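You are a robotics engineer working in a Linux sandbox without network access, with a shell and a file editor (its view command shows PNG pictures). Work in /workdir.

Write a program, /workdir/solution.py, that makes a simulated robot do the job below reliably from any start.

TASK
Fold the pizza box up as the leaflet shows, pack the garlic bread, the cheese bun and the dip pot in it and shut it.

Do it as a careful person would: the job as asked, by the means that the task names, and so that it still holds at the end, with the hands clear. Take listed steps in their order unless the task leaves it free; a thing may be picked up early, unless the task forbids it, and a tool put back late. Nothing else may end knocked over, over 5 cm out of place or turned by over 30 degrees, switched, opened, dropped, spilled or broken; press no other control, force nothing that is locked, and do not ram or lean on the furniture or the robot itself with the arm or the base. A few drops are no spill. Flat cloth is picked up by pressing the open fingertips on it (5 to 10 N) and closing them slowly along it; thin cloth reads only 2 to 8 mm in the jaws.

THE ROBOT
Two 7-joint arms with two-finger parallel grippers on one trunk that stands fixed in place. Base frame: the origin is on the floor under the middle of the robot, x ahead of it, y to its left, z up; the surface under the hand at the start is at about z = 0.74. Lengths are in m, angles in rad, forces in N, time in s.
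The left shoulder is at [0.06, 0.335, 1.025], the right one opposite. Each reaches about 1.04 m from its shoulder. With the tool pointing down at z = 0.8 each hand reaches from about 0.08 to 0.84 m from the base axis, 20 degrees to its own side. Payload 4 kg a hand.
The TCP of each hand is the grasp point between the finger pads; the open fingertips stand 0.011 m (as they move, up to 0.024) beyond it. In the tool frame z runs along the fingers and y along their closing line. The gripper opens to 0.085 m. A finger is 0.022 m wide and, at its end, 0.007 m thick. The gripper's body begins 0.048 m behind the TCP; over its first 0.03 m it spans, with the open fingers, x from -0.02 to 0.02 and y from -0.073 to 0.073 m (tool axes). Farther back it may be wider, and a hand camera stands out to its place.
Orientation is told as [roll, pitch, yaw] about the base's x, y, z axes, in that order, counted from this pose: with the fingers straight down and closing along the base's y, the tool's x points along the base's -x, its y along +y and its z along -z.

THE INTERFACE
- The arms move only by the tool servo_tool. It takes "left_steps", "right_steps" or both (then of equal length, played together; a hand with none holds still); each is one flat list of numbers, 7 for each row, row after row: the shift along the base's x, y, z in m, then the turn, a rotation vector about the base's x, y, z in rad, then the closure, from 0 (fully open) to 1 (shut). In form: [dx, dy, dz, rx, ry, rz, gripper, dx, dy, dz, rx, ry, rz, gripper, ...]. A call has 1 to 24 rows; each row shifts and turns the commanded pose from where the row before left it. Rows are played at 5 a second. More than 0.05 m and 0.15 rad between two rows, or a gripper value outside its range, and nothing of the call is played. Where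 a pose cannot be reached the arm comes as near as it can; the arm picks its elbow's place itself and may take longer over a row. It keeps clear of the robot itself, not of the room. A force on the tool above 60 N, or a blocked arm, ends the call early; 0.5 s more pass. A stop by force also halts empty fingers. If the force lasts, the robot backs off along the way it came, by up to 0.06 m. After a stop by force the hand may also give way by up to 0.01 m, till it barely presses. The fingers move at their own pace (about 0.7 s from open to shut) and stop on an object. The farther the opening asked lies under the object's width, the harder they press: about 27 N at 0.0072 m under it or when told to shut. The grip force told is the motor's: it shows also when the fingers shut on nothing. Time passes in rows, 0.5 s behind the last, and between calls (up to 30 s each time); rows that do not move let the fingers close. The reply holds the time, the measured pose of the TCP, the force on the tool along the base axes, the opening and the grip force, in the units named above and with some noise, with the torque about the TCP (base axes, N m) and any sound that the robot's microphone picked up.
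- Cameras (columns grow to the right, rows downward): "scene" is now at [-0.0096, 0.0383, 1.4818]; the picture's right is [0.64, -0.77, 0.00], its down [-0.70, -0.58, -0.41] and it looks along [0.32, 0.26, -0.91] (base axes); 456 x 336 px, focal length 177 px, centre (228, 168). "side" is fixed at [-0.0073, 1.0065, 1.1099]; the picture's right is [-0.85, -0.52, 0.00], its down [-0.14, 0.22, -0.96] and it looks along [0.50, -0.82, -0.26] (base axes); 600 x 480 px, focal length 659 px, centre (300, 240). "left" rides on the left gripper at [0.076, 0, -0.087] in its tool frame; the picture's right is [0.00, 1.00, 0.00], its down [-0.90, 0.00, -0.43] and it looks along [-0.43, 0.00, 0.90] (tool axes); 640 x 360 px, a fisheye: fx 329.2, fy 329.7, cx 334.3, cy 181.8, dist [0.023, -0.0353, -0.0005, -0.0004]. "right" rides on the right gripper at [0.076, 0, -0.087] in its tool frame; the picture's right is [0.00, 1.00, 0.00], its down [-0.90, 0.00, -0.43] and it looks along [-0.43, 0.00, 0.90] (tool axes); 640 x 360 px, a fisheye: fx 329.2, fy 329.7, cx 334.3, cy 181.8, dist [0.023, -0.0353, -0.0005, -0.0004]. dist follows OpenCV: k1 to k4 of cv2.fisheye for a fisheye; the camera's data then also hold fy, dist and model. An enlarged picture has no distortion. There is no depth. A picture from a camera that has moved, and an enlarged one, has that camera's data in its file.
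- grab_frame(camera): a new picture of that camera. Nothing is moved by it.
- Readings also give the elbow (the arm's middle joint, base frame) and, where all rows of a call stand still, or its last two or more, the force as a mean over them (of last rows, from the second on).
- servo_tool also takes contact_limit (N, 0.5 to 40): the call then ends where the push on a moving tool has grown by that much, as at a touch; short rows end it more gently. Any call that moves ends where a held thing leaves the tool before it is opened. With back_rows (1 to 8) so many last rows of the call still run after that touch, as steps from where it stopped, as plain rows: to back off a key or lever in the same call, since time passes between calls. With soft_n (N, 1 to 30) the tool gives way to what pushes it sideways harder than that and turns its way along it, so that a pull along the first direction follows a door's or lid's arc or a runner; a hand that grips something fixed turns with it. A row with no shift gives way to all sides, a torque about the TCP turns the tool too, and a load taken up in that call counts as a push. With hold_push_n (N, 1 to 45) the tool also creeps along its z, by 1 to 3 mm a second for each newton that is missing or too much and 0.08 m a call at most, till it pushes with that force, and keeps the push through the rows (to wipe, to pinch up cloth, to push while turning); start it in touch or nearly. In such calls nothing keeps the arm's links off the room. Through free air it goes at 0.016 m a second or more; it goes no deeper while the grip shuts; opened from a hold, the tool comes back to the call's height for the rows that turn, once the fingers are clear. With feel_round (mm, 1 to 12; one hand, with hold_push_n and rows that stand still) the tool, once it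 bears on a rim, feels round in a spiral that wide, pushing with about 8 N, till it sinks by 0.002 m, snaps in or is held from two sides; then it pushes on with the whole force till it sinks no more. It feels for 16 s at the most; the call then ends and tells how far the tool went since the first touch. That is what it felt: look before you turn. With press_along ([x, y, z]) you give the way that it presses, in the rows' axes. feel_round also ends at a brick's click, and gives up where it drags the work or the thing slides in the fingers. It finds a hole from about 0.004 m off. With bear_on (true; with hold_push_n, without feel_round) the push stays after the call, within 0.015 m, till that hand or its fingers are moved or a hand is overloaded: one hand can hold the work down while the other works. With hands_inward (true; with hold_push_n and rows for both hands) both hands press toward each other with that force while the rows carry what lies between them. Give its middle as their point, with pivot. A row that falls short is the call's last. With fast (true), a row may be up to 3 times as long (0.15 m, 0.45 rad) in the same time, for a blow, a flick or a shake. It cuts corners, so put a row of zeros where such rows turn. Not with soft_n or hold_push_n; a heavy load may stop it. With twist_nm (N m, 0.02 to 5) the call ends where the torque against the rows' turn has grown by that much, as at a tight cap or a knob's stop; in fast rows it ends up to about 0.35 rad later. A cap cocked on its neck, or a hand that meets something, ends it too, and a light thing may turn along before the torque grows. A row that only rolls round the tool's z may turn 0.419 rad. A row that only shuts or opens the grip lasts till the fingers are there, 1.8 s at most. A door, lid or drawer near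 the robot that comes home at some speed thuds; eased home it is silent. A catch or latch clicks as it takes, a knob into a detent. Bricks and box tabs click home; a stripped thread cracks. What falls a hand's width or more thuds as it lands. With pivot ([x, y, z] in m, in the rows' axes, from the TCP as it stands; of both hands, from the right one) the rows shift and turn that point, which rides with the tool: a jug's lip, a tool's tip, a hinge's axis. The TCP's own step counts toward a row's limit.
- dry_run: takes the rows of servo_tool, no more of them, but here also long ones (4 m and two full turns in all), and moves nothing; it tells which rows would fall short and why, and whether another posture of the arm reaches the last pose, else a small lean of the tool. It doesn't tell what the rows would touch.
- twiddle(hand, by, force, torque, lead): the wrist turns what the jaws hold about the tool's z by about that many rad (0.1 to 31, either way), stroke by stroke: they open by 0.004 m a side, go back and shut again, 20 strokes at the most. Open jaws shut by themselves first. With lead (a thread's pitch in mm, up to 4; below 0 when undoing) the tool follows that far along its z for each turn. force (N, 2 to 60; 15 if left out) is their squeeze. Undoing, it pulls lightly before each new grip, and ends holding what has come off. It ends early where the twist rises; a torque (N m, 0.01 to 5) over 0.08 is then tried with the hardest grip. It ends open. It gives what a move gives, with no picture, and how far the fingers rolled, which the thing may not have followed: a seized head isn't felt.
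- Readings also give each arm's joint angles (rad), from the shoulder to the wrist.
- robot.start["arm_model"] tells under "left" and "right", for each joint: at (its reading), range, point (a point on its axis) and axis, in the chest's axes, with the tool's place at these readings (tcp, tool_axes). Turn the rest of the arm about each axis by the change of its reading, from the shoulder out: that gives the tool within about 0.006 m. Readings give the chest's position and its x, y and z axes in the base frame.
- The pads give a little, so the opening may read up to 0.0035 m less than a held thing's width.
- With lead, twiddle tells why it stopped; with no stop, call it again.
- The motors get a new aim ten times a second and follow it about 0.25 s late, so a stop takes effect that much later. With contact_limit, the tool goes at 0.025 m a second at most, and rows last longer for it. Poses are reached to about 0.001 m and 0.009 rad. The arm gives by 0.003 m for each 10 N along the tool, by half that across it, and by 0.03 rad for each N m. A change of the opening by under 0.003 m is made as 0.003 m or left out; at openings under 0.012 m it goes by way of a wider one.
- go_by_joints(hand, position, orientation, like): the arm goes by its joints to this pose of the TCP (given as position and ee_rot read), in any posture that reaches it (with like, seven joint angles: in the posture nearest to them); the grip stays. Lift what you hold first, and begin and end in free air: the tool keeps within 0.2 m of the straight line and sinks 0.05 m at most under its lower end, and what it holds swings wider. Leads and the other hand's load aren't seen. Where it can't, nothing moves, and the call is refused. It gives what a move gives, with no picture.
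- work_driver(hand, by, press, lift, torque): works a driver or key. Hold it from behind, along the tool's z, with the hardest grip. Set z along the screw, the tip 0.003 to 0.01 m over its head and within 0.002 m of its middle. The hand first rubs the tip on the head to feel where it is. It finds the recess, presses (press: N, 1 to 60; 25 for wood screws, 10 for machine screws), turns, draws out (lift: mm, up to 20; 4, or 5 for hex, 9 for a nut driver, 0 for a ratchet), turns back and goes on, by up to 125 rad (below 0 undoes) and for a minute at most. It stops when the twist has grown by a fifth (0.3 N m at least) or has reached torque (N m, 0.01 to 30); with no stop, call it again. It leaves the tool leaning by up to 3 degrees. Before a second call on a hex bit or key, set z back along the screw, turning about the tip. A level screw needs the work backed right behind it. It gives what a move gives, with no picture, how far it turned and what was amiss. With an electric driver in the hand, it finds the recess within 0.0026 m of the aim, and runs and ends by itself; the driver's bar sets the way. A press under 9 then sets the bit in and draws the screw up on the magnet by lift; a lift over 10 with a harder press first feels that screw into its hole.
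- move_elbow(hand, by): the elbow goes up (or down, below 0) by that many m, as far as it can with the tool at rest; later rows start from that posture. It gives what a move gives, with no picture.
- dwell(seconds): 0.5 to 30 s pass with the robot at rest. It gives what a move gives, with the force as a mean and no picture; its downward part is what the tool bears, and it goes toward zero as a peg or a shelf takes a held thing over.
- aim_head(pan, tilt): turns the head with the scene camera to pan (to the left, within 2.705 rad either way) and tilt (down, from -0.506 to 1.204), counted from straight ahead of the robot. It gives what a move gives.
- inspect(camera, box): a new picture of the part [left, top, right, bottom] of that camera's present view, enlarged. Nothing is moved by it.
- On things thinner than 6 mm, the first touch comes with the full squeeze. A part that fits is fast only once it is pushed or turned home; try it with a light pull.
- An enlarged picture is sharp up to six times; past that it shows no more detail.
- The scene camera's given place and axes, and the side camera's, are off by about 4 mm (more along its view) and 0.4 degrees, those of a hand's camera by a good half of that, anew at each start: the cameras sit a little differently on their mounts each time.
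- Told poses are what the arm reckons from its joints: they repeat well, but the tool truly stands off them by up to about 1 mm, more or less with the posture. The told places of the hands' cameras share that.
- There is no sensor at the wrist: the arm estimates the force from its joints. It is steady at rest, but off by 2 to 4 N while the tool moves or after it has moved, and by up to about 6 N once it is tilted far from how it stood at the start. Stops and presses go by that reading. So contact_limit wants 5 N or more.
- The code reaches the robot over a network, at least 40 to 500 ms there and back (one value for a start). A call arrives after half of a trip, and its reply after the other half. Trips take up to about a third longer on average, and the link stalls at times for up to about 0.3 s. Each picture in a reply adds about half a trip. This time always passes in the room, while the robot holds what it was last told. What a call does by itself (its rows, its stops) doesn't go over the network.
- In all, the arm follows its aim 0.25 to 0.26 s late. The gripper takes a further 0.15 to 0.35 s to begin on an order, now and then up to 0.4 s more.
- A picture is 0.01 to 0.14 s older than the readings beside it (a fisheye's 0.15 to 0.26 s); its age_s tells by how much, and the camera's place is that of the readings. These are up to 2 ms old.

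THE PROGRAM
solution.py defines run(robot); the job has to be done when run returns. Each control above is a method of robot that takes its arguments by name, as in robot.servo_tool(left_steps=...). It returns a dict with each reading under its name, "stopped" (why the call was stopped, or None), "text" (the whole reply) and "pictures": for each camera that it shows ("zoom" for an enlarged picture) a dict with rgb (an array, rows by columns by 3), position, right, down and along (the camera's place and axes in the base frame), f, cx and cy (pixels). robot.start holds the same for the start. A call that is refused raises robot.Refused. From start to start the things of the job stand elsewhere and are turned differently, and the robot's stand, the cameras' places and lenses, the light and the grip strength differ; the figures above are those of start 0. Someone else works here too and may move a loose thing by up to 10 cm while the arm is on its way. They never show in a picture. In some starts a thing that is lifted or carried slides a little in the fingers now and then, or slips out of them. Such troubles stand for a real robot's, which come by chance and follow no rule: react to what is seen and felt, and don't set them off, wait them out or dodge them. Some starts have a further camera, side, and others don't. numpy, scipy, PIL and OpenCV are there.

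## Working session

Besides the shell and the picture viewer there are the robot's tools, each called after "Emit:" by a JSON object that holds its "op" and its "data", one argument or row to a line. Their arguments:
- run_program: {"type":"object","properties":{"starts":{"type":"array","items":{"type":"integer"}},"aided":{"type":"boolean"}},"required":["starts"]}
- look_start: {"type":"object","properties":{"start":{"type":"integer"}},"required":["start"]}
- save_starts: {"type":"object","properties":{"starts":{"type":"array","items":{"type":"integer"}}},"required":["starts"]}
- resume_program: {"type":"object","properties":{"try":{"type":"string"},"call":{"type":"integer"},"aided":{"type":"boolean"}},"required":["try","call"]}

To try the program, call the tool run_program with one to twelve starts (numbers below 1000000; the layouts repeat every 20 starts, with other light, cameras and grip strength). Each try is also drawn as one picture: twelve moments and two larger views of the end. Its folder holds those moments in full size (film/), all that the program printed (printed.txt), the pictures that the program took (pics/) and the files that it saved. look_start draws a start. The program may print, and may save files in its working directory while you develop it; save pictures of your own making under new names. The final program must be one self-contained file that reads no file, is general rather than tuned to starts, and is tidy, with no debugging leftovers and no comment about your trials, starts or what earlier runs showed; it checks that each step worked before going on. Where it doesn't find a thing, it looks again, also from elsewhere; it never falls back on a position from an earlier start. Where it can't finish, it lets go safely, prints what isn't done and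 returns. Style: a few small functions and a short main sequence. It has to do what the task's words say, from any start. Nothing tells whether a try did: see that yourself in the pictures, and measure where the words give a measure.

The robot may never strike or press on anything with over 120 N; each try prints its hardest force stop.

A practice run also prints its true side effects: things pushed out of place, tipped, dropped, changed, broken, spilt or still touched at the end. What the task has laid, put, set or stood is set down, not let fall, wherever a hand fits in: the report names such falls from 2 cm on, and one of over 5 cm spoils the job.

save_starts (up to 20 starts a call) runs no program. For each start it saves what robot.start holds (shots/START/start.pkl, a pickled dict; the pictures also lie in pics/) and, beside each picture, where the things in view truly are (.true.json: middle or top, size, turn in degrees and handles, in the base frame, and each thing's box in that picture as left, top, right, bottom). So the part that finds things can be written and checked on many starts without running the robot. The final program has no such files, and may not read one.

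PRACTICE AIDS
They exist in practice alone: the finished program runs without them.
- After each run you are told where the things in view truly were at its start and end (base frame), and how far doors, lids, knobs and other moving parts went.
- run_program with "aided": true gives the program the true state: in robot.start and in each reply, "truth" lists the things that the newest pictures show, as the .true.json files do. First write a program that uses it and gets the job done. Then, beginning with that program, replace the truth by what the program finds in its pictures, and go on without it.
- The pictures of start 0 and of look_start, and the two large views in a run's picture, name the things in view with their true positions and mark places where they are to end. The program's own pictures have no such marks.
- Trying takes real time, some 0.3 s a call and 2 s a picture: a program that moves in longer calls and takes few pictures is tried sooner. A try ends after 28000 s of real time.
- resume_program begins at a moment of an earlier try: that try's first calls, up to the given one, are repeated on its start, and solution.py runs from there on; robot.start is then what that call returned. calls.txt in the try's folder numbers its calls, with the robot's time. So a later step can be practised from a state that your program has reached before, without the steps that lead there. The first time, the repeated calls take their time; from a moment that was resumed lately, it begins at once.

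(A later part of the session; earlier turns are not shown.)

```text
truly, at the end (base frame, m): pizza box middle [0.486, 0.084, 0.741], turned -179.0 degrees; garlic bread middle [0.487, 0.036, 0.754], turned -179.0 degrees; pizza box inside top [0.486, 0.083, 0.743], turned -179.0 degrees; cheese bun middle [0.449, 0.11, 0.756], turned -95.0 degrees; dip pot middle [0.52, 0.11, 0.756], turned 73.0 degrees; pizza box wall top middle [0.484, 0.168, 0.79], turned to 89.4 degrees (shut 90.0, open 0.0); pizza box front wall middle [0.484, 0.171, 0.766], turned to 89.4 degrees (shut 90.0, open 0.0); pizza box inner wall middle [0.484, 0.164, 0.766], turned to 89.8 degrees (shut 90.0, open 0.0); pizza box lid flap middle [0.485, 0.16, 0.77], turned to 87.0 degrees (shut 90.0, open 0.0); pizza box right front ear middle [0.432, 0.167, 0.766], turned to 89.6 degrees (shut 90.0, open 0.0); pizza box left front ear middle [0.537, 0.169, 0.766], turned to 89.6 degrees (shut 90.0, open 0.0); pizza box lid middle [0.486, 0.077, 0.789], turned to 92.6 degrees (shut 90.0, open 0.0); pizza box right lid wing middle [0.41, 0.079, 0.771], turned to 95.1 degrees (shut 90.0, open 0.0); pizza box left lid wing middle [0.561, 0.082, 0.771], turned to 95.3 degrees (shut 90.0, open 0.0); pizza box right side middle [0.404, 0.083, 0.766], turned to 89.2 degrees (shut 90.0, open 0.0); pizza box left side middle [0.567, 0.086, 0.766], turned to 89.2 degrees (shut 90.0, open 0.0)
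truly, parts that move: pizza box right front ear turns from 90 (shut) to 0 (open) degrees: -0 at the start, -49.2 to 154.2 on the way, 89.6 at the end; pizza box inner wall turns from 90 (shut) to 0 (open) degrees: 0 at the start, 0 to 108.9 on the way, 89.8 at the end; pizza box wall top turns from 90 (shut) to 0 (open) degrees: -0 at the start, -0 to 98 on the way, 89.4 at the end; pizza box front wall turns from 90 (shut) to 0 (open) degrees: -0 at the start, -0 to 90.6 on the way, 89.4 at the end; pizza box right side turns from 90 (shut) to 0 (open) degrees: 0 at the start, 0 to 152.1 on the way, 89.2 at the end; pizza box lid flap turns from 90 (shut) to 0 (open) degrees: 0 at the start, 0 to 121.5 on the way, 87 at the end; pizza box left front ear turns from 90 (shut) to 0 (open) degrees: -0 at the start, -57.6 to 155.3 on the way, 89.6 at the end; pizza box lid turns from 90 (shut) to 0 (open) degrees: 0 at the start, -0.9 to 92.6 on the way, 92.6 at the end
The box is folded, packed and shut.

start 319: the program ran to its end; ended at 1021 s after 442 calls; force stops 0; side effects: none; picture: runs/092_start319/film.png
truly, at the start (base frame, m): pizza box middle [0.515, 0.169, 0.741], turned 177.0 degrees; garlic bread middle [0.323, 0.339, 0.751], turned 79.0 degrees; pizza box inside top [0.515, 0.168, 0.743], turned 177.0 degrees; cheese bun middle [0.334, 0.025, 0.753], turned -69.0 degrees; dip pot middle [0.334, -0.16, 0.753], turned -161.0 degrees; pizza box inner wall middle [0.525, 0.334, 0.741], turned to 0.0 degrees (shut 90.0, open 0.0); pizza box wall top middle [0.523, 0.307, 0.741], turned to -0.0 degrees (shut 90.0, open 0.0); pizza box front wall middle [0.521, 0.28, 0.741], turned to -0.0 degrees (shut 90.0, open 0.0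); pizza box right front ear middle [0.416, 0.288, 0.741], turned to -0.0 degrees (shut 90.0, open 0.0); pizza box left front ear middle [0.627, 0.275, 0.741], turned to -0.0 degrees (shut 90.0, open 0.0); pizza box right side middle [0.409, 0.176, 0.741], turned to 0.0 degrees (shut 90.0, open 0.0); pizza box left side middle [0.62, 0.163, 0.741], turned to 0.0 degrees (shut 90.0, open 0.0); pizza box right lid wing middle [0.406, -0.044, 0.741], turned to 0.0 degrees (shut 90.0, open 0.0); pizza box lid middle [0.502, -0.047, 0.741], turned to 0.0 degrees (shut 90.0, open 0.0); pizza box lid flap middle [0.495, -0.147, 0.741], turned to 0.0 degrees (shut 90.0, open 0.0); pizza box left lid wing middle [0.597, -0.056, 0.741], turned to 0.0 degrees (shut 90.0, open 0.0)
truly, at the end (base frame, m): pizza box middle [0.444, 0.095, 0.741], turned -179.0 degrees; garlic bread middle [0.444, 0.047, 0.754], turned 2.0 degrees; pizza box inside top [0.444, 0.093, 0.743], turned -179.0 degrees; cheese bun middle [0.406, 0.119, 0.756], turned -69.0 degrees; dip pot middle [0.477, 0.122, 0.756], turned -161.0 degrees; pizza box wall top middle [0.442, 0.178, 0.79], turned to 90.4 degrees (shut 90.0, open 0.0); pizza box front wall middle [0.442, 0.182, 0.766], turned to 89.4 degrees (shut 90.0, open 0.0); pizza box inner wall middle [0.442, 0.174, 0.766], turned to 88.8 degrees (shut 90.0, open 0.0); pizza box lid flap middle [0.443, 0.17, 0.77], turned to 86.9 degrees (shut 90.0, open 0.0); pizza box right front ear middle [0.39, 0.177, 0.766], turned to 89.6 degrees (shut 90.0, open 0.0); pizza box left front ear middle [0.495, 0.179, 0.766], turned to 89.6 degrees (shut 90.0, open 0.0); pizza box lid middle [0.444, 0.088, 0.789], turned to 92.7 degrees (shut 90.0, open 0.0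); pizza box right lid wing middle [0.37, 0.089, 0.771], turned to 96.7 degrees (shut 90.0, open 0.0); pizza box right side middle [0.362, 0.093, 0.766], turned to 89.3 degrees (shut 90.0, open 0.0); pizza box left lid wing middle [0.519, 0.092, 0.771], turned to 97.1 degrees (shut 90.0, open 0.0); pizza box left side middle [0.526, 0.097, 0.766], turned to 89.9 degrees (shut 90.0, open 0.0)
truly, parts that move: pizza box inner wall turns from 90 (shut) to 0 (open) degrees: 0 at the start, 0 to 106.6 on the way, 88.8 at the end; pizza box wall top turns from 90 (shut) to 0 (open) degrees: -0 at the start, -0 to 97.7 on the way, 90.4 at the end; pizza box front wall turns from 90 (shut) to 0 (open) degrees: -0 at the start, -0 to 90.6 on the way, 89.4 at the end; pizza box right front ear turns from 90 (shut) to 0 (open) degrees: -0 at the start, -46.6 to 155.8 on the way, 89.6 at the end; pizza box left front ear turns from 90 (shut) to 0 (open) degrees: -0 at the start, -63.5 to 154.6 on the way, 89.6 at the end; pizza box right side turns from 90 (shut) to 0 (open) degrees: 0 at the start, 0 to 151.4 on the way, 89.3 at the end; pizza box left side turns from 90 (shut) to 0 (open) degrees: 0 at the start, 0 to 156.4 on the way, 89.9 at the end; pizza box right lid wing turns from 90 (shut) to 0 (open) degrees: 0 at the start, 0 to 165.3 on the way, 96.7 at the end
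The box is folded, packed and shut.

start 320: the program ran to its end; ended at 1043 s after 442 calls; force stops 0; side effects: none; picture: runs/092_start320/film.png
truly, at the start (base frame, m): pizza box middle [0.465, 0.181, 0.741], turned -19.0 degrees; garlic bread middle [0.289, 0.276, 0.751], turned -94.0 degrees; pizza box inside top [0.466, 0.183, 0.743], turned -19.0 degrees; cheese bun middle [0.244, 0.143, 0.753], turned -46.0 degrees; dip pot middle [0.306, -0.038, 0.753], turned 166.0 degrees; pizza box inner wall middle [0.411, 0.025, 0.741], turned to 0.0 degrees (shut 90.0, open 0.0); pizza box wall top middle [0.42, 0.051, 0.741], turned to -0.0 degrees (shut 90.0, open 0.0); pizza box right front ear middle [0.528, 0.04, 0.741], turned to -0.0 degrees (shut 90.0, open 0.0); pizza box front wall middle [0.429, 0.076, 0.741], turned to -0.0 degrees (shut 90.0, open 0.0); pizza box lid flap middle [0.569, 0.481, 0.741], turned to 0.0 degrees (shut 90.0, open 0.0); pizza box left lid wing middle [0.447, 0.42, 0.741], turned to 0.0 degrees (shut 90.0, open 0.0); pizza box left front ear middle [0.329, 0.109, 0.741], turned to -0.0 degrees (shut 90.0, open 0.0); pizza box lid middle [0.536, 0.386, 0.741], turned to 0.0 degrees (shut 90.0, open 0.0); pizza box right side middle [0.565, 0.147, 0.741], turned to 0.0 degrees (shut 90.0, open 0.0); leaflet middle [0.736, 0.036, 0.873], turned -96.0 degrees; pizza box left side middle [0.365, 0.216, 0.741], turned to 0.0 degrees (shut 90.0, open 0.0)
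truly, at the end (base frame, m): pizza box middle [0.419, -0.084, 0.741], turned 0.0 degrees; garlic bread middle [0.42, -0.036, 0.754], turned 0.0 degrees; pizza box inside top [0.419, -0.082, 0.743], turned 0.0 degrees; cheese bun middle [0.385, -0.109, 0.756], turned -47.0 degrees; dip pot middle [0.456, -0.109, 0.756], turned 168.0 degrees; pizza box wall top middle [0.419, -0.167, 0.789], turned to 91.0 degrees (shut 90.0, open 0.0); pizza box front wall middle [0.419, -0.171, 0.766], turned to 89.4 degrees (shut 90.0, open 0.0); pizza box inner wall middle [0.419, -0.164, 0.766], turned to 88.2 degrees (shut 90.0, open 0.0); pizza box lid flap middle [0.419, -0.159, 0.769], turned to 86.7 degrees (shut 90.0, open 0.0); pizza box left front ear middle [0.366, -0.167, 0.766], turned to 89.6 degrees (shut 90.0, open 0.0); pizza box right front ear middle [0.471, -0.168, 0.765], turned to 89.6 degrees (shut 90.0, open 0.0); pizza box lid middle [0.419, -0.077, 0.789], turned to 92.9 degrees (shut 90.0, open 0.0); pizza box right lid wing middle [0.494, -0.08, 0.771], turned to 97.0 degrees (shut 90.0, open 0.0); pizza box right side middle [0.5, -0.084, 0.766], turned to 91.2 degrees (shut 90.0, open 0.0); pizza box left lid wing middle [0.344, -0.079, 0.771], turned to 96.0 degrees (shut 90.0, open 0.0); pizza box left side middle [0.337, -0.083, 0.766], turned to 89.4 degrees (shut 90.0, open 0.0)
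truly, parts that move: pizza box inner wall turns from 90 (shut) to 0 (open) degrees: 0 at the start, 0 to 98.5 on the way, 88.2 at the end; pizza box wall top turns from 90 (shut) to 0 (open) degrees: -0 at the start, -0 to 98.4 on the way, 91 at the end; pizza box right front ear turns from 90 (shut) to 0 (open) degrees: -0 at the start, -68.3 to 156.5 on the way, 89.6 at the end; pizza box front wall turns from 90 (shut) to 0 (open) degrees: -0 at the start, -0 to 90.6 on the way, 89.4 at the end; pizza box lid flap turns from 90 (shut) to 0 (open) degrees: 0 at the start, 0 to 118.5 on the way, 86.7 at the end; pizza box left lid wing turns from 90 (shut) to 0 (open) degrees: 0 at the start, 0 to 163.8 on the way, 96 at the end; pizza box left front ear turns from 90 (shut) to 0 (open) degrees: -0 at the start, -49.1 to 154.1 on the way, 89.6 at the end; pizza box lid turns from 90 (shut) to 0 (open) degrees: 0 at the start, -0.7 to 92.9 on the way, 92.9 at the end
The box is folded, packed and shut.

start 321: the program ran to its end; ended at 977 s after 441 calls; force stops 0; side effects: none; picture: runs/092_start321/film.png
truly, at the start (base frame, m): pizza box middle [0.669, -0.014, 0.741], turned -178.0 degrees; garlic bread middle [0.487, 0.177, 0.751], turned 25.0 degrees; pizza box inside top [0.669, -0.016, 0.743], turned -178.0 degrees; cheese bun middle [0.43, 0.066, 0.753], turned -160.0 degrees; dip pot middle [0.447, -0.147, 0.753], turned -94.0 degrees; pizza box right front ear middle [0.559, 0.093, 0.741], turned to -0.0 degrees (shut 90.0, open 0.0); pizza box inner wall middle [0.662, 0.151, 0.741], turned to 0.0 degrees (shut 90.0, open 0.0); pizza box wall top middle [0.663, 0.124, 0.741], turned to 0.0 degrees (shut 90.0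, open 0.0); pizza box front wall middle [0.664, 0.096, 0.741], turned to -0.0 degrees (shut 90.0, open 0.0); pizza box right side middle [0.563, -0.019, 0.741], turned to 0.0 degrees (shut 90.0, open 0.0); pizza box right back ear middle [0.568, -0.129, 0.741], turned to 0.0 degrees (shut 90.0, open 0.0); pizza box right lid wing middle [0.583, -0.238, 0.741], turned to 0.0 degrees (shut 90.0, open 0.0); pizza box left front ear middle [0.77, 0.103, 0.741], turned to -0.0 degrees (shut 90.0, open 0.0); pizza box left side middle [0.775, -0.01, 0.741], turned to 0.0 degrees (shut 90.0, open 0.0); pizza box lid middle [0.678, -0.23, 0.741], turned to 0.0 degrees (shut 90.0, open 0.0); pizza box back wall middle [0.674, -0.125, 0.741], turned to -0.0 degrees (shut 90.0, open 0.0)
truly, at the end (base frame, m): pizza box middle [0.535, 0.085, 0.741], turned -178.0 degrees; garlic bread middle [0.538, 0.038, 0.754], turned 2.0 degrees; pizza box inside top [0.535, 0.084, 0.743], turned -178.0 degrees; cheese bun middle [0.5, 0.11, 0.756], turned -160.0 degrees; dip pot middle [0.569, 0.112, 0.756], turned -94.0 degrees; pizza box wall top middle [0.532, 0.169, 0.79], turned to 88.7 degrees (shut 90.0, open 0.0); pizza box front wall middle [0.532, 0.172, 0.766], turned to 89.4 degrees (shut 90.0, open 0.0); pizza box inner wall middle [0.532, 0.165, 0.766], turned to 90.5 degrees (shut 90.0, open 0.0); pizza box lid flap middle [0.533, 0.161, 0.77], turned to 87.1 degrees (shut 90.0, open 0.0); pizza box left front ear middle [0.585, 0.17, 0.766], turned to 89.6 degrees (shut 90.0, open 0.0); pizza box right front ear middle [0.48, 0.167, 0.766], turned to 89.6 degrees (shut 90.0, open 0.0); pizza box lid middle [0.535, 0.078, 0.79], turned to 92.5 degrees (shut 90.0, open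 0.0); pizza box left lid wing middle [0.61, 0.084, 0.771], turned to 95.9 degrees (shut 90.0, open 0.0); pizza box left side middle [0.616, 0.088, 0.766], turned to 89.2 degrees (shut 90.0, open 0.0); pizza box right lid wing middle [0.459, 0.079, 0.771], turned to 93.2 degrees (shut 90.0, open 0.0); pizza box right side middle [0.453, 0.083, 0.766], turned to 89.2 degrees (shut 90.0, open 0.0)
truly, parts that move: pizza box right front ear turns from 90 (shut) to 0 (open) degrees: -0 at the start, -36.1 to 154.3 on the way, 89.6 at the end; pizza box inner wall turns from 90 (shut) to 0 (open) degrees: 0 at the start, 0 to 105 on the way, 90.5 at the end; pizza box wall top turns from 90 (shut) to 0 (open) degrees: 0 at the start, 0 to 98.2 on the way, 88.7 at the end; pizza box front wall turns from 90 (shut) to 0 (open) degrees: -0 at the start, -0 to 90.7 on the way, 89.4 at the end; pizza box right side turns from 90 (shut) to 0 (open) degrees: 0 at the start, 0 to 148.7 on the way, 89.2 at the end; pizza box right back ear turns from 90 (shut) to 0 (open) degrees: 0 at the start, -36.1 to 157.9 on the way, 89.4 at the end; pizza box right lid wing turns from 90 (shut) to 0 (open) degrees: 0 at the start, 0 to 159.5 on the way, 93.2 at the end; pizza box left front ear turns from 90 (shut) to 0 (open) degrees: -0 at the start, -36.3 to 154.3 on the way, 89.6 at the end
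The box is folded, packed and shut.

start 325: the program ran to its end; ended at 905 s after 456 calls; force stops 0; side effects: none; picture: runs/092_start325/film.png
truly, at the start (base frame, m): pizza box middle [0.664, -0.052, 0.741], turned -180.0 degrees; garlic bread middle [0.465, 0.168, 0.751], turned 45.0 degrees; pizza box inside top [0.664, -0.054, 0.743], turned -180.0 degrees; cheese bun middle [0.464, -0.123, 0.753], turned 86.0 degrees; dip pot middle [0.429, -0.321, 0.753], turned -31.0 degrees; pizza box right front ear middle [0.557, 0.06, 0.741], turned to -0.0 degrees (shut 90.0, open 0.0); pizza box inner wall middle [0.662, 0.113, 0.741], turned to 0.0 degrees (shut 90.0, open 0.0); pizza box wall top middle [0.663, 0.086, 0.741], turned to -0.0 degrees (shut 90.0, open 0.0); pizza box right lid wing middle [0.569, -0.272, 0.741], turned to 0.0 degrees (shut 90.0, open 0.0); pizza box right back ear middle [0.559, -0.163, 0.741], turned to 0.0 degrees (shut 90.0, open 0.0); pizza box front wall middle [0.663, 0.059, 0.741], turned to -0.0 degrees (shut 90.0, open 0.0); pizza box lid middle [0.665, -0.268, 0.741], turned to 0.0 degrees (shut 90.0, open 0.0); pizza box right side middle [0.558, -0.053, 0.741], turned to 0.0 degrees (shut 90.0, open 0.0); pizza box back wall middle [0.664, -0.163, 0.741], turned to -0.0 degrees (shut 90.0, open 0.0); pizza box lid flap middle [0.666, -0.369, 0.741], turned to 0.0 degrees (shut 90.0, open 0.0); pizza box left front ear middle [0.768, 0.061, 0.741], turned to -0.0 degrees (shut 90.0, open 0.0)
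truly, at the end (base frame, m): pizza box middle [0.541, 0.088, 0.741], turned -179.0 degrees; garlic bread middle [0.542, 0.039, 0.754], turned 1.0 degrees; pizza box inside top [0.541, 0.086, 0.743], turned -179.0 degrees; cheese bun middle [0.505, 0.112, 0.756], turned 86.0 degrees; dip pot middle [0.575, 0.114, 0.756], turned -33.0 degrees; pizza box wall top middle [0.539, 0.172, 0.79], turned to 89.1 degrees (shut 90.0, open 0.0); pizza box front wall middle [0.539, 0.175, 0.766], turned to 89.4 degrees (shut 90.0, open 0.0); pizza box inner wall middle [0.54, 0.168, 0.766], turned to 90.1 degrees (shut 90.0, open 0.0); pizza box lid flap middle [0.54, 0.163, 0.77], turned to 87.3 degrees (shut 90.0, open 0.0); pizza box left front ear middle [0.592, 0.172, 0.766], turned to 89.6 degrees (shut 90.0, open 0.0); pizza box right front ear middle [0.487, 0.171, 0.766], turned to 89.6 degrees (shut 90.0, open 0.0); pizza box lid middle [0.541, 0.081, 0.79], turned to 92.3 degrees (shut 90.0, open 0.0); pizza box left lid wing middle [0.616, 0.086, 0.771], turned to 95.5 degrees (shut 90.0, open 0.0); pizza box left side middle [0.623, 0.089, 0.766], turned to 89.2 degrees (shut 90.0, open 0.0); pizza box right lid wing middle [0.465, 0.083, 0.771], turned to 94.5 degrees (shut 90.0, open 0.0); pizza box right side middle [0.459, 0.087, 0.766], turned to 89.2 degrees (shut 90.0, open 0.0)
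truly, parts that move: pizza box right front ear turns from 90 (shut) to 0 (open) degrees: -0 at the start, -31.2 to 153.9 on the way, 89.6 at the end; pizza box inner wall turns from 90 (shut) to 0 (open) degrees: 0 at the start, 0 to 103.9 on the way, 90.1 at the end; pizza box wall top turns from 90 (shut) to 0 (open) degrees: -0 at the start, -0 to 98.4 on the way, 89.1 at the end; pizza box right lid wing turns from 90 (shut) to 0 (open) degrees: 0 at the start, 0 to 161.9 on the way, 94.5 at the end; pizza box right back ear turns from 90 (shut) to 0 (open) degrees: 0 at the start, -31.1 to 157 on the way, 91.2 at the end; pizza box front wall turns from 90 (shut) to 0 (open) degrees: -0 at the start, -0 to 90.8 on the way, 89.4 at the end; pizza box lid turns from 90 (shut) to 0 (open) degrees: 0 at the start, -0.9 to 92.3 on the way, 92.3 at the end; pizza box right side turns from 90 (shut) to 0 (open) degrees: 0 at the start, 0 to 147.6 on the way, 89.2 at the end
The box is folded, packed and shut.
```

View /workdir/runs/092_start316/film.png

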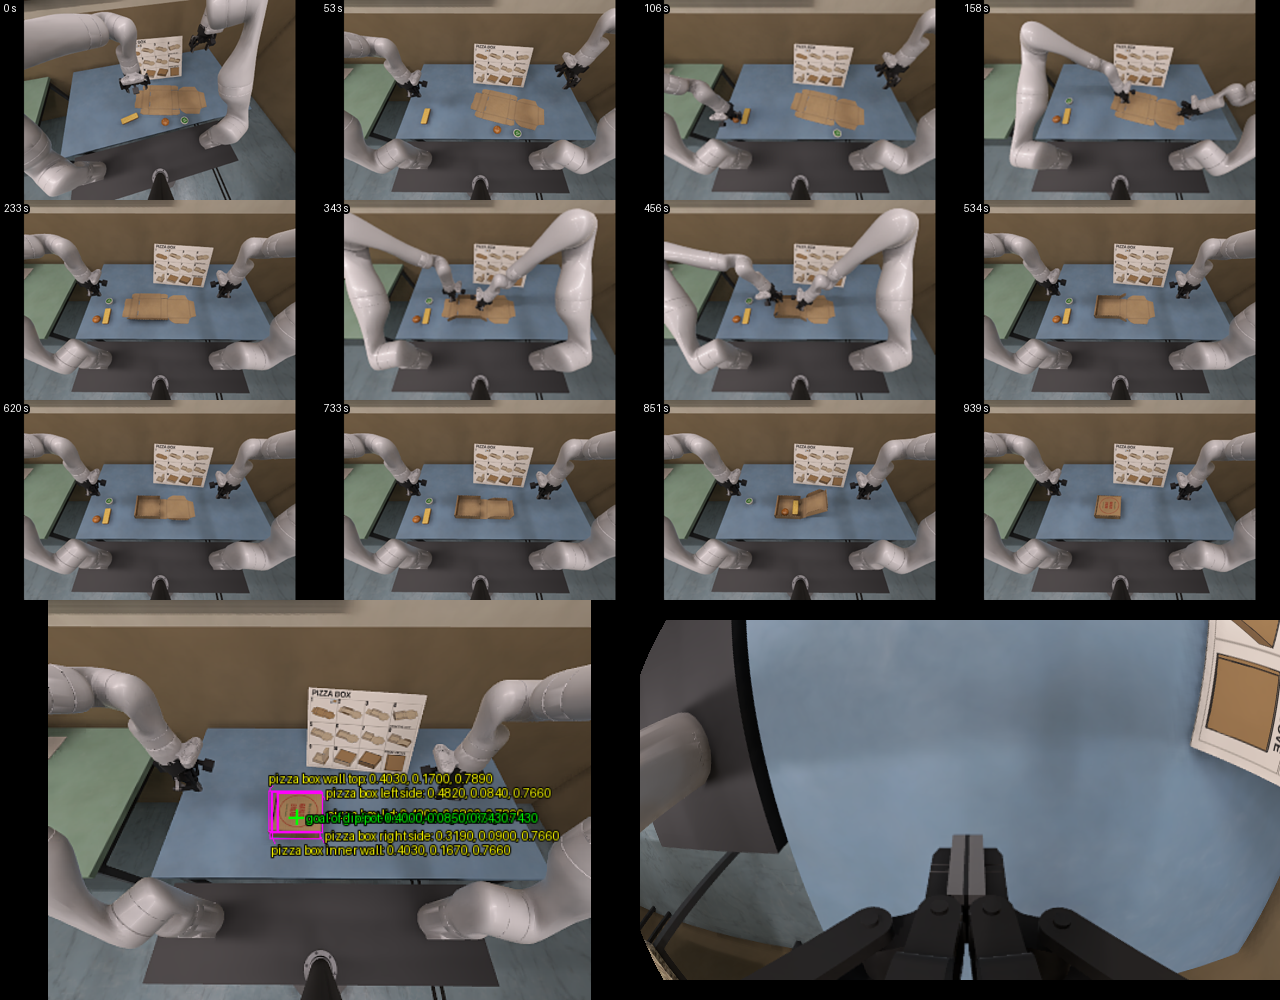

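```bash
cd /workdir && cmp solution.py dev/final_v2.py && echo "final in place" && grep -n -i -E "open\(|pickle|truth|/workdir|TODO|debug|start [0-9]" solution.py; grep -n "print(" solution.py
```

```text
final in place
147:        todo = []
152:            todo += [{hand: last[hand] + (goal[hand] - last[hand]) * t for hand in goal}
155:        todo += [last] * rest
157:        while todo:
158:            played = self.play(todo[:24], moving, carrying)
159:            if played < len(todo[:24]):
161:            todo = todo[played:]
939:        todo = [name for name, food in foods.items()
941:        if not todo:
944:        name = min(todo, key=lambda name: arms.frame.on_table(foods[name][0])[1])
225:        print(f'{mishap}; looking again')
298:def footprint(name, place, heading):
822:              for other in foods if other != name for point in footprint(other, *foods[other])]
887:        near = cdist(footprint(name, pose[:2], pose[3]), around[:, :2]).min(0) < around[:, 2] + 52
902:        print(f'{mishap}; looking again')
921:    others = np.vstack([footprint(other, *foods[other]) for other in foods if other != name])
922:    for shift in footprint(name, 0, 0):
940:                if gap_to_work(eyes, footprint(name, *food)).min() < 0 or not arms.reaches('front', food[0])]
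963:        lie, bread = (arms.frame.on_table(footprint(which, *foods[which])) for which in (name, 'bread'))
1097:            print(f'Stopped: {trouble}. Not done:', ', '.join(left.__name__.replace('_', ' ') for left in STEPS[done:]))
1101:    print('The box is folded, packed and shut.')
```

Emit:
{"op": "run_program", "data": {
  "starts": [402,403,404,406,407,408,409,410,411,412]
}}

```text
start 402: the program ran to its end; ended at 917 s after 441 calls; force stops 0; side effects: none; picture: runs/093_start402/film.png
truly, at the start (base frame, m): pizza box middle [0.634, -0.053, 0.741], turned 168.0 degrees; garlic bread middle [0.469, 0.117, 0.751], turned -92.0 degrees; pizza box inside top [0.633, -0.055, 0.743], turned 168.0 degrees; cheese bun middle [0.426, -0.019, 0.753], turned 141.0 degrees; dip pot middle [0.43, -0.161, 0.753], turned 55.0 degrees; pizza box right front ear middle [0.553, 0.078, 0.741], turned to 0.0 degrees (shut 90.0, open 0.0); pizza box right lid wing middle [0.496, -0.249, 0.741], turned to 0.0 degrees (shut 90.0, open 0.0); pizza box inner wall middle [0.667, 0.109, 0.741], turned to 0.0 degrees (shut 90.0, open 0.0); pizza box wall top middle [0.661, 0.082, 0.741], turned to 0.0 degrees (shut 90.0, open 0.0); pizza box front wall middle [0.656, 0.055, 0.741], turned to -0.0 degrees (shut 90.0, open 0.0); pizza box right back ear middle [0.508, -0.14, 0.742], turned to 0.0 degrees (shut 90.0, open 0.0); pizza box lid middle [0.59, -0.265, 0.741], turned to -0.0 degrees (shut 90.0, open 0.0); pizza box right side middle [0.53, -0.032, 0.741], turned to 0.0 degrees (shut 90.0, open 0.0); pizza box back wall middle [0.611, -0.162, 0.741], turned to -0.0 degrees (shut 90.0, open 0.0); pizza box lid flap middle [0.569,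 -0.364, 0.741], turned to 0.0 degrees (shut 90.0, open 0.0); pizza box left lid wing middle [0.683, -0.287, 0.741], turned to 0.0 degrees (shut 90.0, open 0.0)
truly, at the end (base frame, m): pizza box middle [0.544, 0.081, 0.741], turned 180.0 degrees; garlic bread middle [0.548, 0.031, 0.754], turned -179.0 degrees; pizza box inside top [0.544, 0.08, 0.743], turned 180.0 degrees; cheese bun middle [0.512, 0.106, 0.756], turned 146.0 degrees; dip pot middle [0.582, 0.106, 0.756], turned 56.0 degrees; pizza box wall top middle [0.544, 0.165, 0.79], turned to 88.6 degrees (shut 90.0, open 0.0); pizza box front wall middle [0.544, 0.168, 0.766], turned to 89.4 degrees (shut 90.0, open 0.0); pizza box inner wall middle [0.544, 0.161, 0.766], turned to 90.5 degrees (shut 90.0, open 0.0); pizza box lid flap middle [0.544, 0.157, 0.771], turned to 87.2 degrees (shut 90.0, open 0.0); pizza box left front ear middle [0.597, 0.165, 0.766], turned to 89.6 degrees (shut 90.0, open 0.0); pizza box right front ear middle [0.491, 0.165, 0.766], turned to 89.6 degrees (shut 90.0, open 0.0); pizza box lid middle [0.544, 0.074, 0.79], turned to 92.3 degrees (shut 90.0, open 0.0); pizza box left lid wing middle [0.619, 0.078, 0.771], turned to 95.3 degrees (shut 90.0, open 0.0); pizza box left side middle [0.626, 0.081, 0.766], turned to 89.2 degrees (shut 90.0, open 0.0); pizza box right lid wing middle [0.468, 0.078, 0.771], turned to 94.2 degrees (shut 90.0, open 0.0); pizza box right side middle [0.462, 0.081, 0.766], turned to 89.2 degrees (shut 90.0, open 0.0)
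truly, parts that move: pizza box right front ear turns from 90 (shut) to 0 (open) degrees: 0 at the start, -33.6 to 153.3 on the way, 89.6 at the end; pizza box right lid wing turns from 90 (shut) to 0 (open) degrees: 0 at the start, 0 to 161.7 on the way, 94.2 at the end; pizza box inner wall turns from 90 (shut) to 0 (open) degrees: 0 at the start, 0 to 103.6 on the way, 90.5 at the end; pizza box wall top turns from 90 (shut) to 0 (open) degrees: 0 at the start, 0 to 98.4 on the way, 88.6 at the end; pizza box front wall turns from 90 (shut) to 0 (open) degrees: -0 at the start, -0 to 90.7 on the way, 89.4 at the end; pizza box right back ear turns from 90 (shut) to 0 (open) degrees: 0 at the start, -33.5 to 158.3 on the way, 89.4 at the end; pizza box lid turns from 90 (shut) to 0 (open) degrees: -0 at the start, -0.9 to 92.3 on the way, 92.3 at the end; pizza box right side turns from 90 (shut) to 0 (open) degrees: 0 at the start, 0 to 148.1 on the way, 89.2 at the end
The box is folded, packed and shut.

start 403: the program ran to its end; ended at 957 s after 444 calls; force stops 0; side effects: none; picture: runs/093_start403/film.png
truly, at the start (base frame, m): pizza box middle [0.485, -0.042, 0.741], turned -161.0 degrees; garlic bread middle [0.404, 0.215, 0.751], turned -82.0 degrees; pizza box inside top [0.485, -0.044, 0.743], turned -161.0 degrees; cheese bun middle [0.286, -0.094, 0.753], turned 84.0 degrees; dip pot middle [0.315, -0.179, 0.753], turned 63.0 degrees; pizza box left front ear middle [0.548, 0.099, 0.741], turned to -0.0 degrees (shut 90.0, open 0.0); pizza box inner wall middle [0.431, 0.114, 0.741], turned to 0.0 degrees (shut 90.0, open 0.0); pizza box wall top middle [0.439, 0.089, 0.741], turned to -0.0 degrees (shut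 90.0, open 0.0); pizza box front wall middle [0.448, 0.063, 0.741], turned to -0.0 degrees (shut 90.0, open 0.0); pizza box left side middle [0.584, -0.008, 0.741], turned to 0.0 degrees (shut 90.0, open 0.0); pizza box right back ear middle [0.421, -0.181, 0.741], turned to 0.0 degrees (shut 90.0, open 0.0); pizza box back wall middle [0.521, -0.147, 0.741], turned to -0.0 degrees (shut 90.0, open 0.0); pizza box right side middle [0.385, -0.077, 0.741], turned to 0.0 degrees (shut 90.0, open 0.0); pizza box right lid wing middle [0.466, -0.281, 0.741], turned to 0.0 degrees (shut 90.0, open 0.0); pizza box right front ear middle [0.348, 0.03, 0.741], turned to -0.0 degrees (shut 90.0, open 0.0); pizza box lid middle [0.555, -0.247, 0.741], turned to 0.0 degrees (shut 90.0, open 0.0)
truly, at the end (base frame, m): pizza box middle [0.445, 0.089, 0.741], turned -179.0 degrees; garlic bread middle [0.448, 0.039, 0.754], turned -179.0 degrees; pizza box inside top [0.445, 0.088, 0.743], turned -179.0 degrees; cheese bun middle [0.408, 0.112, 0.756], turned 80.0 degrees; dip pot middle [0.478, 0.114, 0.756], turned 58.0 degrees; pizza box wall top middle [0.443, 0.173, 0.79], turned to 90.4 degrees (shut 90.0, open 0.0); pizza box front wall middle [0.443, 0.176, 0.766], turned to 89.4 degrees (shut 90.0, open 0.0); pizza box inner wall middle [0.443, 0.169, 0.766], turned to 88.7 degrees (shut 90.0, open 0.0); pizza box lid flap middle [0.443, 0.164, 0.769], turned to 86.6 degrees (shut 90.0, open 0.0); pizza box left front ear middle [0.495, 0.174, 0.765], turned to 89.6 degrees (shut 90.0, open 0.0); pizza box right front ear middle [0.391, 0.171, 0.766], turned to 89.6 degrees (shut 90.0, open 0.0); pizza box lid middle [0.445, 0.082, 0.789], turned to 93.0 degrees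 (shut 90.0, open 0.0); pizza box left side middle [0.527, 0.091, 0.766], turned to 90.4 degrees (shut 90.0, open 0.0); pizza box left lid wing middle [0.52, 0.087, 0.77], turned to 96.6 degrees (shut 90.0, open 0.0); pizza box right lid wing middle [0.371, 0.083, 0.77], turned to 96.5 degrees (shut 90.0, open 0.0); pizza box right side middle [0.364, 0.087, 0.766], turned to 89.3 degrees (shut 90.0, open 0.0)
truly, parts that move: pizza box left front ear turns from 90 (shut) to 0 (open) degrees: -0 at the start, -68.1 to 157.3 on the way, 89.6 at the end; pizza box inner wall turns from 90 (shut) to 0 (open) degrees: 0 at the start, 0 to 108.2 on the way, 88.7 at the end; pizza box wall top turns from 90 (shut) to 0 (open) degrees: -0 at the start, -0 to 98 on the way, 90.4 at the end; pizza box front wall turns from 90 (shut) to 0 (open) degrees: -0 at the start, -0 to 90.6 on the way, 89.4 at the end; pizza box left side turns from 90 (shut) to 0 (open) degrees: 0 at the start, 0 to 157.7 on the way, 90.4 at the end; pizza box right back ear turns from 90 (shut) to 0 (open) degrees: 0 at the start, -52.4 to 157.5 on the way, 89.4 at the end; pizza box back wall turns from 90 (shut) to 0 (open) degrees: -0 at the start, -0.1 to 90.6 on the way, 87.4 at the end; pizza box right side turns from 90 (shut) to 0 (open) degrees: 0 at the start, 0 to 153 on the way, 89.3 at the end
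The box is folded, packed and shut.

start 404: the program ran to its end; ended at 894 s after 448 calls; force stops 0; side effects: none; picture: runs/093_start404/film.png
truly, at the start (base frame, m): pizza box middle [0.573, 0.148, 0.741], turned 28.0 degrees; garlic bread middle [0.373, 0.185, 0.751], turned -73.0 degrees; pizza box inside top [0.572, 0.15, 0.743], turned 28.0 degrees; cheese bun middle [0.467, -0.105, 0.753], turned 22.0 degrees; dip pot middle [0.411, -0.246, 0.753], turned -47.0 degrees; pizza box back wall middle [0.521, 0.246, 0.741], turned to -0.0 degrees (shut 90.0, open 0.0); pizza box left back ear middle [0.428, 0.197, 0.741], turned to 0.0 degrees (shut 90.0, open 0.0); pizza box lid middle [0.472, 0.34, 0.741], turned to 0.0 degrees (shut 90.0, open 0.0); pizza box left lid wing middle [0.386, 0.298, 0.741], turned to 0.0 degrees (shut 90.0, open 0.0); pizza box left side middle [0.479, 0.099, 0.741], turned to 0.0 degrees (shut 90.0, open 0.0); pizza box right back ear middle [0.615, 0.295, 0.741], turned to 0.0 degrees (shut 90.0, open 0.0); pizza box right lid wing middle [0.555, 0.387, 0.741], turned to 0.0 degrees (shut 90.0, open 0.0); pizza box right side middle [0.666, 0.198, 0.741], turned to 0.0 degrees (shut 90.0, open 0.0); pizza box lid flap middle [0.425, 0.429, 0.741], turned to 0.0 degrees (shut 90.0, open 0.0); pizza box front wall middle [0.624, 0.05, 0.741], turned to -0.0 degrees (shut 90.0, open 0.0); pizza box left front ear middle [0.532, 0.0, 0.741], turned to -0.0 degrees (shut 90.0, open 0.0)
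truly, at the end (base frame, m): pizza box middle [0.493, -0.087, 0.741], turned -1.0 degrees; garlic bread middle [0.496, -0.04, 0.754], turned -1.0 degrees; pizza box inside top [0.493, -0.085, 0.743], turned -1.0 degrees; cheese bun middle [0.458, -0.111, 0.756], turned 21.0 degrees; dip pot middle [0.528, -0.113, 0.756], turned -48.0 degrees; pizza box wall top middle [0.492, -0.171, 0.79], turned to 89.5 degrees (shut 90.0, open 0.0); pizza box front wall middle [0.492, -0.174, 0.766], turned to 89.4 degrees (shut 90.0, open 0.0); pizza box inner wall middle [0.492, -0.167, 0.766], turned to 89.6 degrees (shut 90.0, open 0.0); pizza box lid flap middle [0.492, -0.162, 0.769], turned to 86.7 degrees (shut 90.0, open 0.0); pizza box left front ear middle [0.439, -0.17, 0.766], turned to 89.6 degrees (shut 90.0, open 0.0); pizza box right front ear middle [0.544, -0.171, 0.766], turned to 89.6 degrees (shut 90.0, open 0.0); pizza box lid middle [0.493, -0.08, 0.789], turned to 92.9 degrees (shut 90.0, open 0.0); pizza box left side middle [0.411, -0.086, 0.766], turned to 89.3 degrees (shut 90.0, open 0.0); pizza box left lid wing middle [0.417, -0.082, 0.77], turned to 92.6 degrees (shut 90.0, open 0.0); pizza box right lid wing middle [0.568, -0.084, 0.77], turned to 96.4 degrees (shut 90.0, open 0.0); pizza box right side middle [0.575, -0.088, 0.766], turned to 89.3 degrees (shut 90.0, open 0.0)
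truly, parts that move: pizza box back wall turns from 90 (shut) to 0 (open) degrees: -0 at the start, -0.1 to 90.6 on the way, 87.4 at the end; pizza box left back ear turns from 90 (shut) to 0 (open) degrees: 0 at the start, -42.6 to 157.5 on the way, 89.4 at the end; pizza box lid turns from 90 (shut) to 0 (open) degrees: 0 at the start, -0.8 to 92.9 on the way, 92.9 at the end; pizza box left lid wing turns from 90 (shut) to 0 (open) degrees: 0 at the start, 0 to 159 on the way, 92.6 at the end; pizza box left side turns from 90 (shut) to 0 (open) degrees: 0 at the start, 0 to 150.4 on the way, 89.3 at the end; pizza box right back ear turns from 90 (shut) to 0 (open) degrees: 0 at the start, -54.3 to 158.4 on the way, 89.4 at the end; pizza box right lid wing turns from 90 (shut) to 0 (open) degrees: 0 at the start, 0 to 165.5 on the way, 96.4 at the end; pizza box right side turns from 90 (shut) to 0 (open) degrees: 0 at the start, 0 to 153.7 on the way, 89.3 at the end
The box is folded, packed and shut.

start 406: the program ran to its end; ended at 918 s after 430 calls; force stops 0; side effects: none; picture: runs/093_start406/film.png
truly, at the start (base frame, m): pizza box middle [0.497, 0.044, 0.741], turned -172.0 degrees; garlic bread middle [0.406, 0.319, 0.751], turned 70.0 degrees; pizza box inside top [0.497, 0.043, 0.743], turned -172.0 degrees; cheese bun middle [0.319, 0.005, 0.753], turned 13.0 degrees; dip pot middle [0.346, -0.17, 0.753], turned -59.0 degrees; pizza box inner wall middle [0.474, 0.208, 0.741], turned to 0.0 degrees (shut 90.0, open 0.0); pizza box lid middle [0.527, -0.17, 0.741], turned to 0.0 degrees (shut 90.0, open 0.0); pizza box wall top middle [0.478, 0.181, 0.741], turned to -0.0 degrees (shut 90.0, open 0.0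); pizza box right lid wing middle [0.433, -0.186, 0.741], turned to 0.0 degrees (shut 90.0, open 0.0); pizza box lid flap middle [0.541, -0.27, 0.741], turned to 0.0 degrees (shut 90.0, open 0.0); pizza box left front ear middle [0.586, 0.17, 0.741], turned to -0.0 degrees (shut 90.0, open 0.0); pizza box front wall middle [0.482, 0.154, 0.741], turned to -0.0 degrees (shut 90.0, open 0.0); pizza box left lid wing middle [0.622, -0.16, 0.741], turned to 0.0 degrees (shut 90.0, open 0.0); pizza box back wall middle [0.513, -0.065, 0.741], turned to -0.0 degrees (shut 90.0, open 0.0); pizza box right back ear middle [0.408, -0.08, 0.741], turned to 0.0 degrees (shut 90.0, open 0.0); pizza box right front ear middle [0.377, 0.141, 0.741], turned to -0.0 degrees (shut 90.0, open 0.0)
truly, at the end (base frame, m): pizza box middle [0.453, 0.092, 0.741], turned -178.0 degrees; garlic bread middle [0.457, 0.043, 0.754], turned 2.0 degrees; pizza box inside top [0.453, 0.091, 0.743], turned -178.0 degrees; cheese bun middle [0.419, 0.115, 0.756], turned 13.0 degrees; dip pot middle [0.49, 0.118, 0.756], turned -57.0 degrees; pizza box wall top middle [0.451, 0.176, 0.79], turned to 90.4 degrees (shut 90.0, open 0.0); pizza box front wall middle [0.451, 0.179, 0.766], turned to 89.4 degrees (shut 90.0, open 0.0); pizza box inner wall middle [0.451, 0.172, 0.766], turned to 88.8 degrees (shut 90.0, open 0.0); pizza box lid flap middle [0.451, 0.168, 0.77], turned to 87.0 degrees (shut 90.0, open 0.0); pizza box left front ear middle [0.503, 0.177, 0.766], turned to 89.6 degrees (shut 90.0, open 0.0); pizza box right front ear middle [0.398, 0.174, 0.766], turned to 89.6 degrees (shut 90.0, open 0.0); pizza box lid middle [0.454, 0.085, 0.789], turned to 92.6 degrees (shut 90.0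, open 0.0); pizza box left lid wing middle [0.528, 0.091, 0.771], turned to 96.7 degrees (shut 90.0, open 0.0); pizza box left side middle [0.535, 0.095, 0.766], turned to 89.8 degrees (shut 90.0, open 0.0); pizza box right lid wing middle [0.378, 0.086, 0.771], turned to 95.0 degrees (shut 90.0, open 0.0); pizza box right side middle [0.372, 0.09, 0.766], turned to 89.3 degrees (shut 90.0, open 0.0)
truly, parts that move: pizza box inner wall turns from 90 (shut) to 0 (open) degrees: 0 at the start, 0 to 110 on the way, 88.8 at the end; pizza box lid turns from 90 (shut) to 0 (open) degrees: 0 at the start, -0.8 to 92.6 on the way, 92.6 at the end; pizza box wall top turns from 90 (shut) to 0 (open) degrees: -0 at the start, -0 to 98.2 on the way, 90.4 at the end; pizza box right lid wing turns from 90 (shut) to 0 (open) degrees: 0 at the start, 0 to 162.8 on the way, 95 at the end; pizza box lid flap turns from 90 (shut) to 0 (open) degrees: 0 at the start, 0 to 119.5 on the way, 87 at the end; pizza box left front ear turns from 90 (shut) to 0 (open) degrees: -0 at the start, -60 to 155.7 on the way, 89.6 at the end; pizza box front wall turns from 90 (shut) to 0 (open) degrees: -0 at the start, -0 to 90.6 on the way, 89.4 at the end; pizza box left lid wing turns from 90 (shut) to 0 (open) degrees: 0 at the start, 0 to 165.7 on the way, 96.7 at the end
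The box is folded, packed and shut.

start 407: the program ran to its end; ended at 936 s after 438 calls; force stops 0; side effects: none; picture: runs/093_start407/film.png
truly, at the start (base frame, m): pizza box middle [0.526, -0.073, 0.741], turned 178.0 degrees; garlic bread middle [0.349, 0.13, 0.751], turned -99.0 degrees; pizza box inside top [0.526, -0.075, 0.743], turned 178.0 degrees; cheese bun middle [0.342, -0.089, 0.753], turned -100.0 degrees; dip pot middle [0.341, -0.173, 0.753], turned 42.0 degrees; pizza box lid flap middle [0.516, -0.39, 0.741], turned to 0.0 degrees (shut 90.0, open 0.0); pizza box lid middle [0.519, -0.289, 0.741], turned to 0.0 degrees (shut 90.0, open 0.0); pizza box right lid wing middle [0.423, -0.29, 0.741], turned to 0.0 degrees (shut 90.0, open 0.0); pizza box left lid wing middle [0.614, -0.296, 0.741], turned to 0.0 degrees (shut 90.0, open 0.0); pizza box back wall middle [0.522, -0.184, 0.741], turned to -0.0 degrees (shut 90.0, open 0.0); pizza box right front ear middle [0.424, 0.042, 0.741], turned to -0.0 degrees (shut 90.0, open 0.0); pizza box inner wall middle [0.531, 0.092, 0.741], turned to 0.0 degrees (shut 90.0, open 0.0); pizza box wall top middle [0.53, 0.065, 0.741], turned to -0.0 degrees (shut 90.0, open 0.0); pizza box right back ear middle [0.417, -0.18, 0.741], turned to 0.0 degrees (shut 90.0, open 0.0); pizza box front wall middle [0.529, 0.037, 0.741], turned to -0.0 degrees (shut 90.0, open 0.0); pizza box left back ear middle [0.628, -0.187, 0.741], turned to 0.0 degrees (shut 90.0, open 0.0)
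truly, at the end (base frame, m): pizza box middle [0.453, 0.076, 0.741], turned -179.0 degrees; garlic bread middle [0.455, 0.028, 0.754], turned -179.0 degrees; pizza box inside top [0.453, 0.074, 0.743], turned -179.0 degrees; cheese bun middle [0.416, 0.101, 0.756], turned -161.0 degrees; dip pot middle [0.487, 0.102, 0.756], turned 41.0 degrees; pizza box wall top middle [0.452, 0.159, 0.789], turned to 91.5 degrees (shut 90.0, open 0.0); pizza box front wall middle [0.452, 0.163, 0.766], turned to 89.4 degrees (shut 90.0, open 0.0); pizza box inner wall middle [0.452, 0.155, 0.766], turned to 87.7 degrees (shut 90.0, open 0.0); pizza box lid flap middle [0.452, 0.151, 0.769], turned to 86.8 degrees (shut 90.0, open 0.0); pizza box right front ear middle [0.399, 0.159, 0.766], turned to 89.6 degrees (shut 90.0, open 0.0); pizza box left front ear middle [0.504, 0.16, 0.766], turned to 89.6 degrees (shut 90.0, open 0.0); pizza box lid middle [0.453, 0.069, 0.789], turned to 92.8 degrees (shut 90.0, open 0.0); pizza box right lid wing middle [0.377, 0.071, 0.771], turned to 94.8 degrees (shut 90.0, open 0.0); pizza box right side middle [0.371, 0.075, 0.766], turned to 89.7 degrees (shut 90.0, open 0.0); pizza box left lid wing middle [0.528, 0.073, 0.771], turned to 95.3 degrees (shut 90.0, open 0.0); pizza box left side middle [0.534, 0.077, 0.766], turned to 90.0 degrees (shut 90.0, open 0.0)
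truly, parts that move: pizza box lid flap turns from 90 (shut) to 0 (open) degrees: 0 at the start, 0 to 119.2 on the way, 86.8 at the end; pizza box lid turns from 90 (shut) to 0 (open) degrees: 0 at the start, -0.7 to 92.8 on the way, 92.8 at the end; pizza box right lid wing turns from 90 (shut) to 0 (open) degrees: 0 at the start, 0 to 162.5 on the way, 94.8 at the end; pizza box left lid wing turns from 90 (shut) to 0 (open) degrees: 0 at the start, 0 to 163.5 on the way, 95.3 at the end; pizza box back wall turns from 90 (shut) to 0 (open) degrees: -0 at the start, -0.1 to 90.6 on the way, 87.4 at the end; pizza box right front ear turns from 90 (shut) to 0 (open) degrees: -0 at the start, -52.4 to 154.2 on the way, 89.6 at the end; pizza box inner wall turns from 90 (shut) to 0 (open) degrees: 0 at the start, 0 to 108.8 on the way, 87.7 at the end; pizza box wall top turns from 90 (shut) to 0 (open) degrees: -0 at the start, -0 to 98.3 on the way, 91.5 at the end
The box is folded, packed and shut.

start 408: the program ran to its end; ended at 99 s after 65 calls; force stops 0; side effects: none; picture: runs/093_start408/film.png
truly, at the start (base frame, m): pizza box middle [0.463, 0.09, 0.741], turned -174.0 degrees; garlic bread middle [0.236, 0.094, 0.751], turned -81.0 degrees; pizza box inside top [0.463, 0.088, 0.743], turned -174.0 degrees; cheese bun middle [0.253, -0.045, 0.753], turned 25.0 degrees; dip pot middle [0.229, -0.185, 0.753], turned 29.0 degrees; pizza box inner wall middle [0.445, 0.254, 0.741], turned to 0.0 degrees (shut 90.0, open 0.0); pizza box wall top middle [0.448, 0.227, 0.741], turned to -0.0 degrees (shut 90.0, open 0.0); pizza box front wall middle [0.451, 0.2, 0.741], turned to -0.0 degrees (shut 90.0, open 0.0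); pizza box left front ear middle [0.555, 0.214, 0.741], turned to -0.0 degrees (shut 90.0, open 0.0); pizza box right lid wing middle [0.392, -0.138, 0.741], turned to 0.0 degrees (shut 90.0, open 0.0); pizza box lid middle [0.487, -0.125, 0.741], turned to 0.0 degrees (shut 90.0, open 0.0); pizza box right front ear middle [0.346, 0.19, 0.741], turned to -0.0 degrees (shut 90.0, open 0.0); pizza box lid flap middle [0.498, -0.225, 0.741], turned to 0.0 degrees (shut 90.0, open 0.0); pizza box left side middle [0.568, 0.102, 0.741], turned to 0.0 degrees (shut 90.0, open 0.0); pizza box right back ear middle [0.37, -0.031, 0.741], turned to 0.0 degrees (shut 90.0, open 0.0); pizza box back wall middle [0.475, -0.02, 0.741], turned to -0.0 degrees (shut 90.0, open 0.0)
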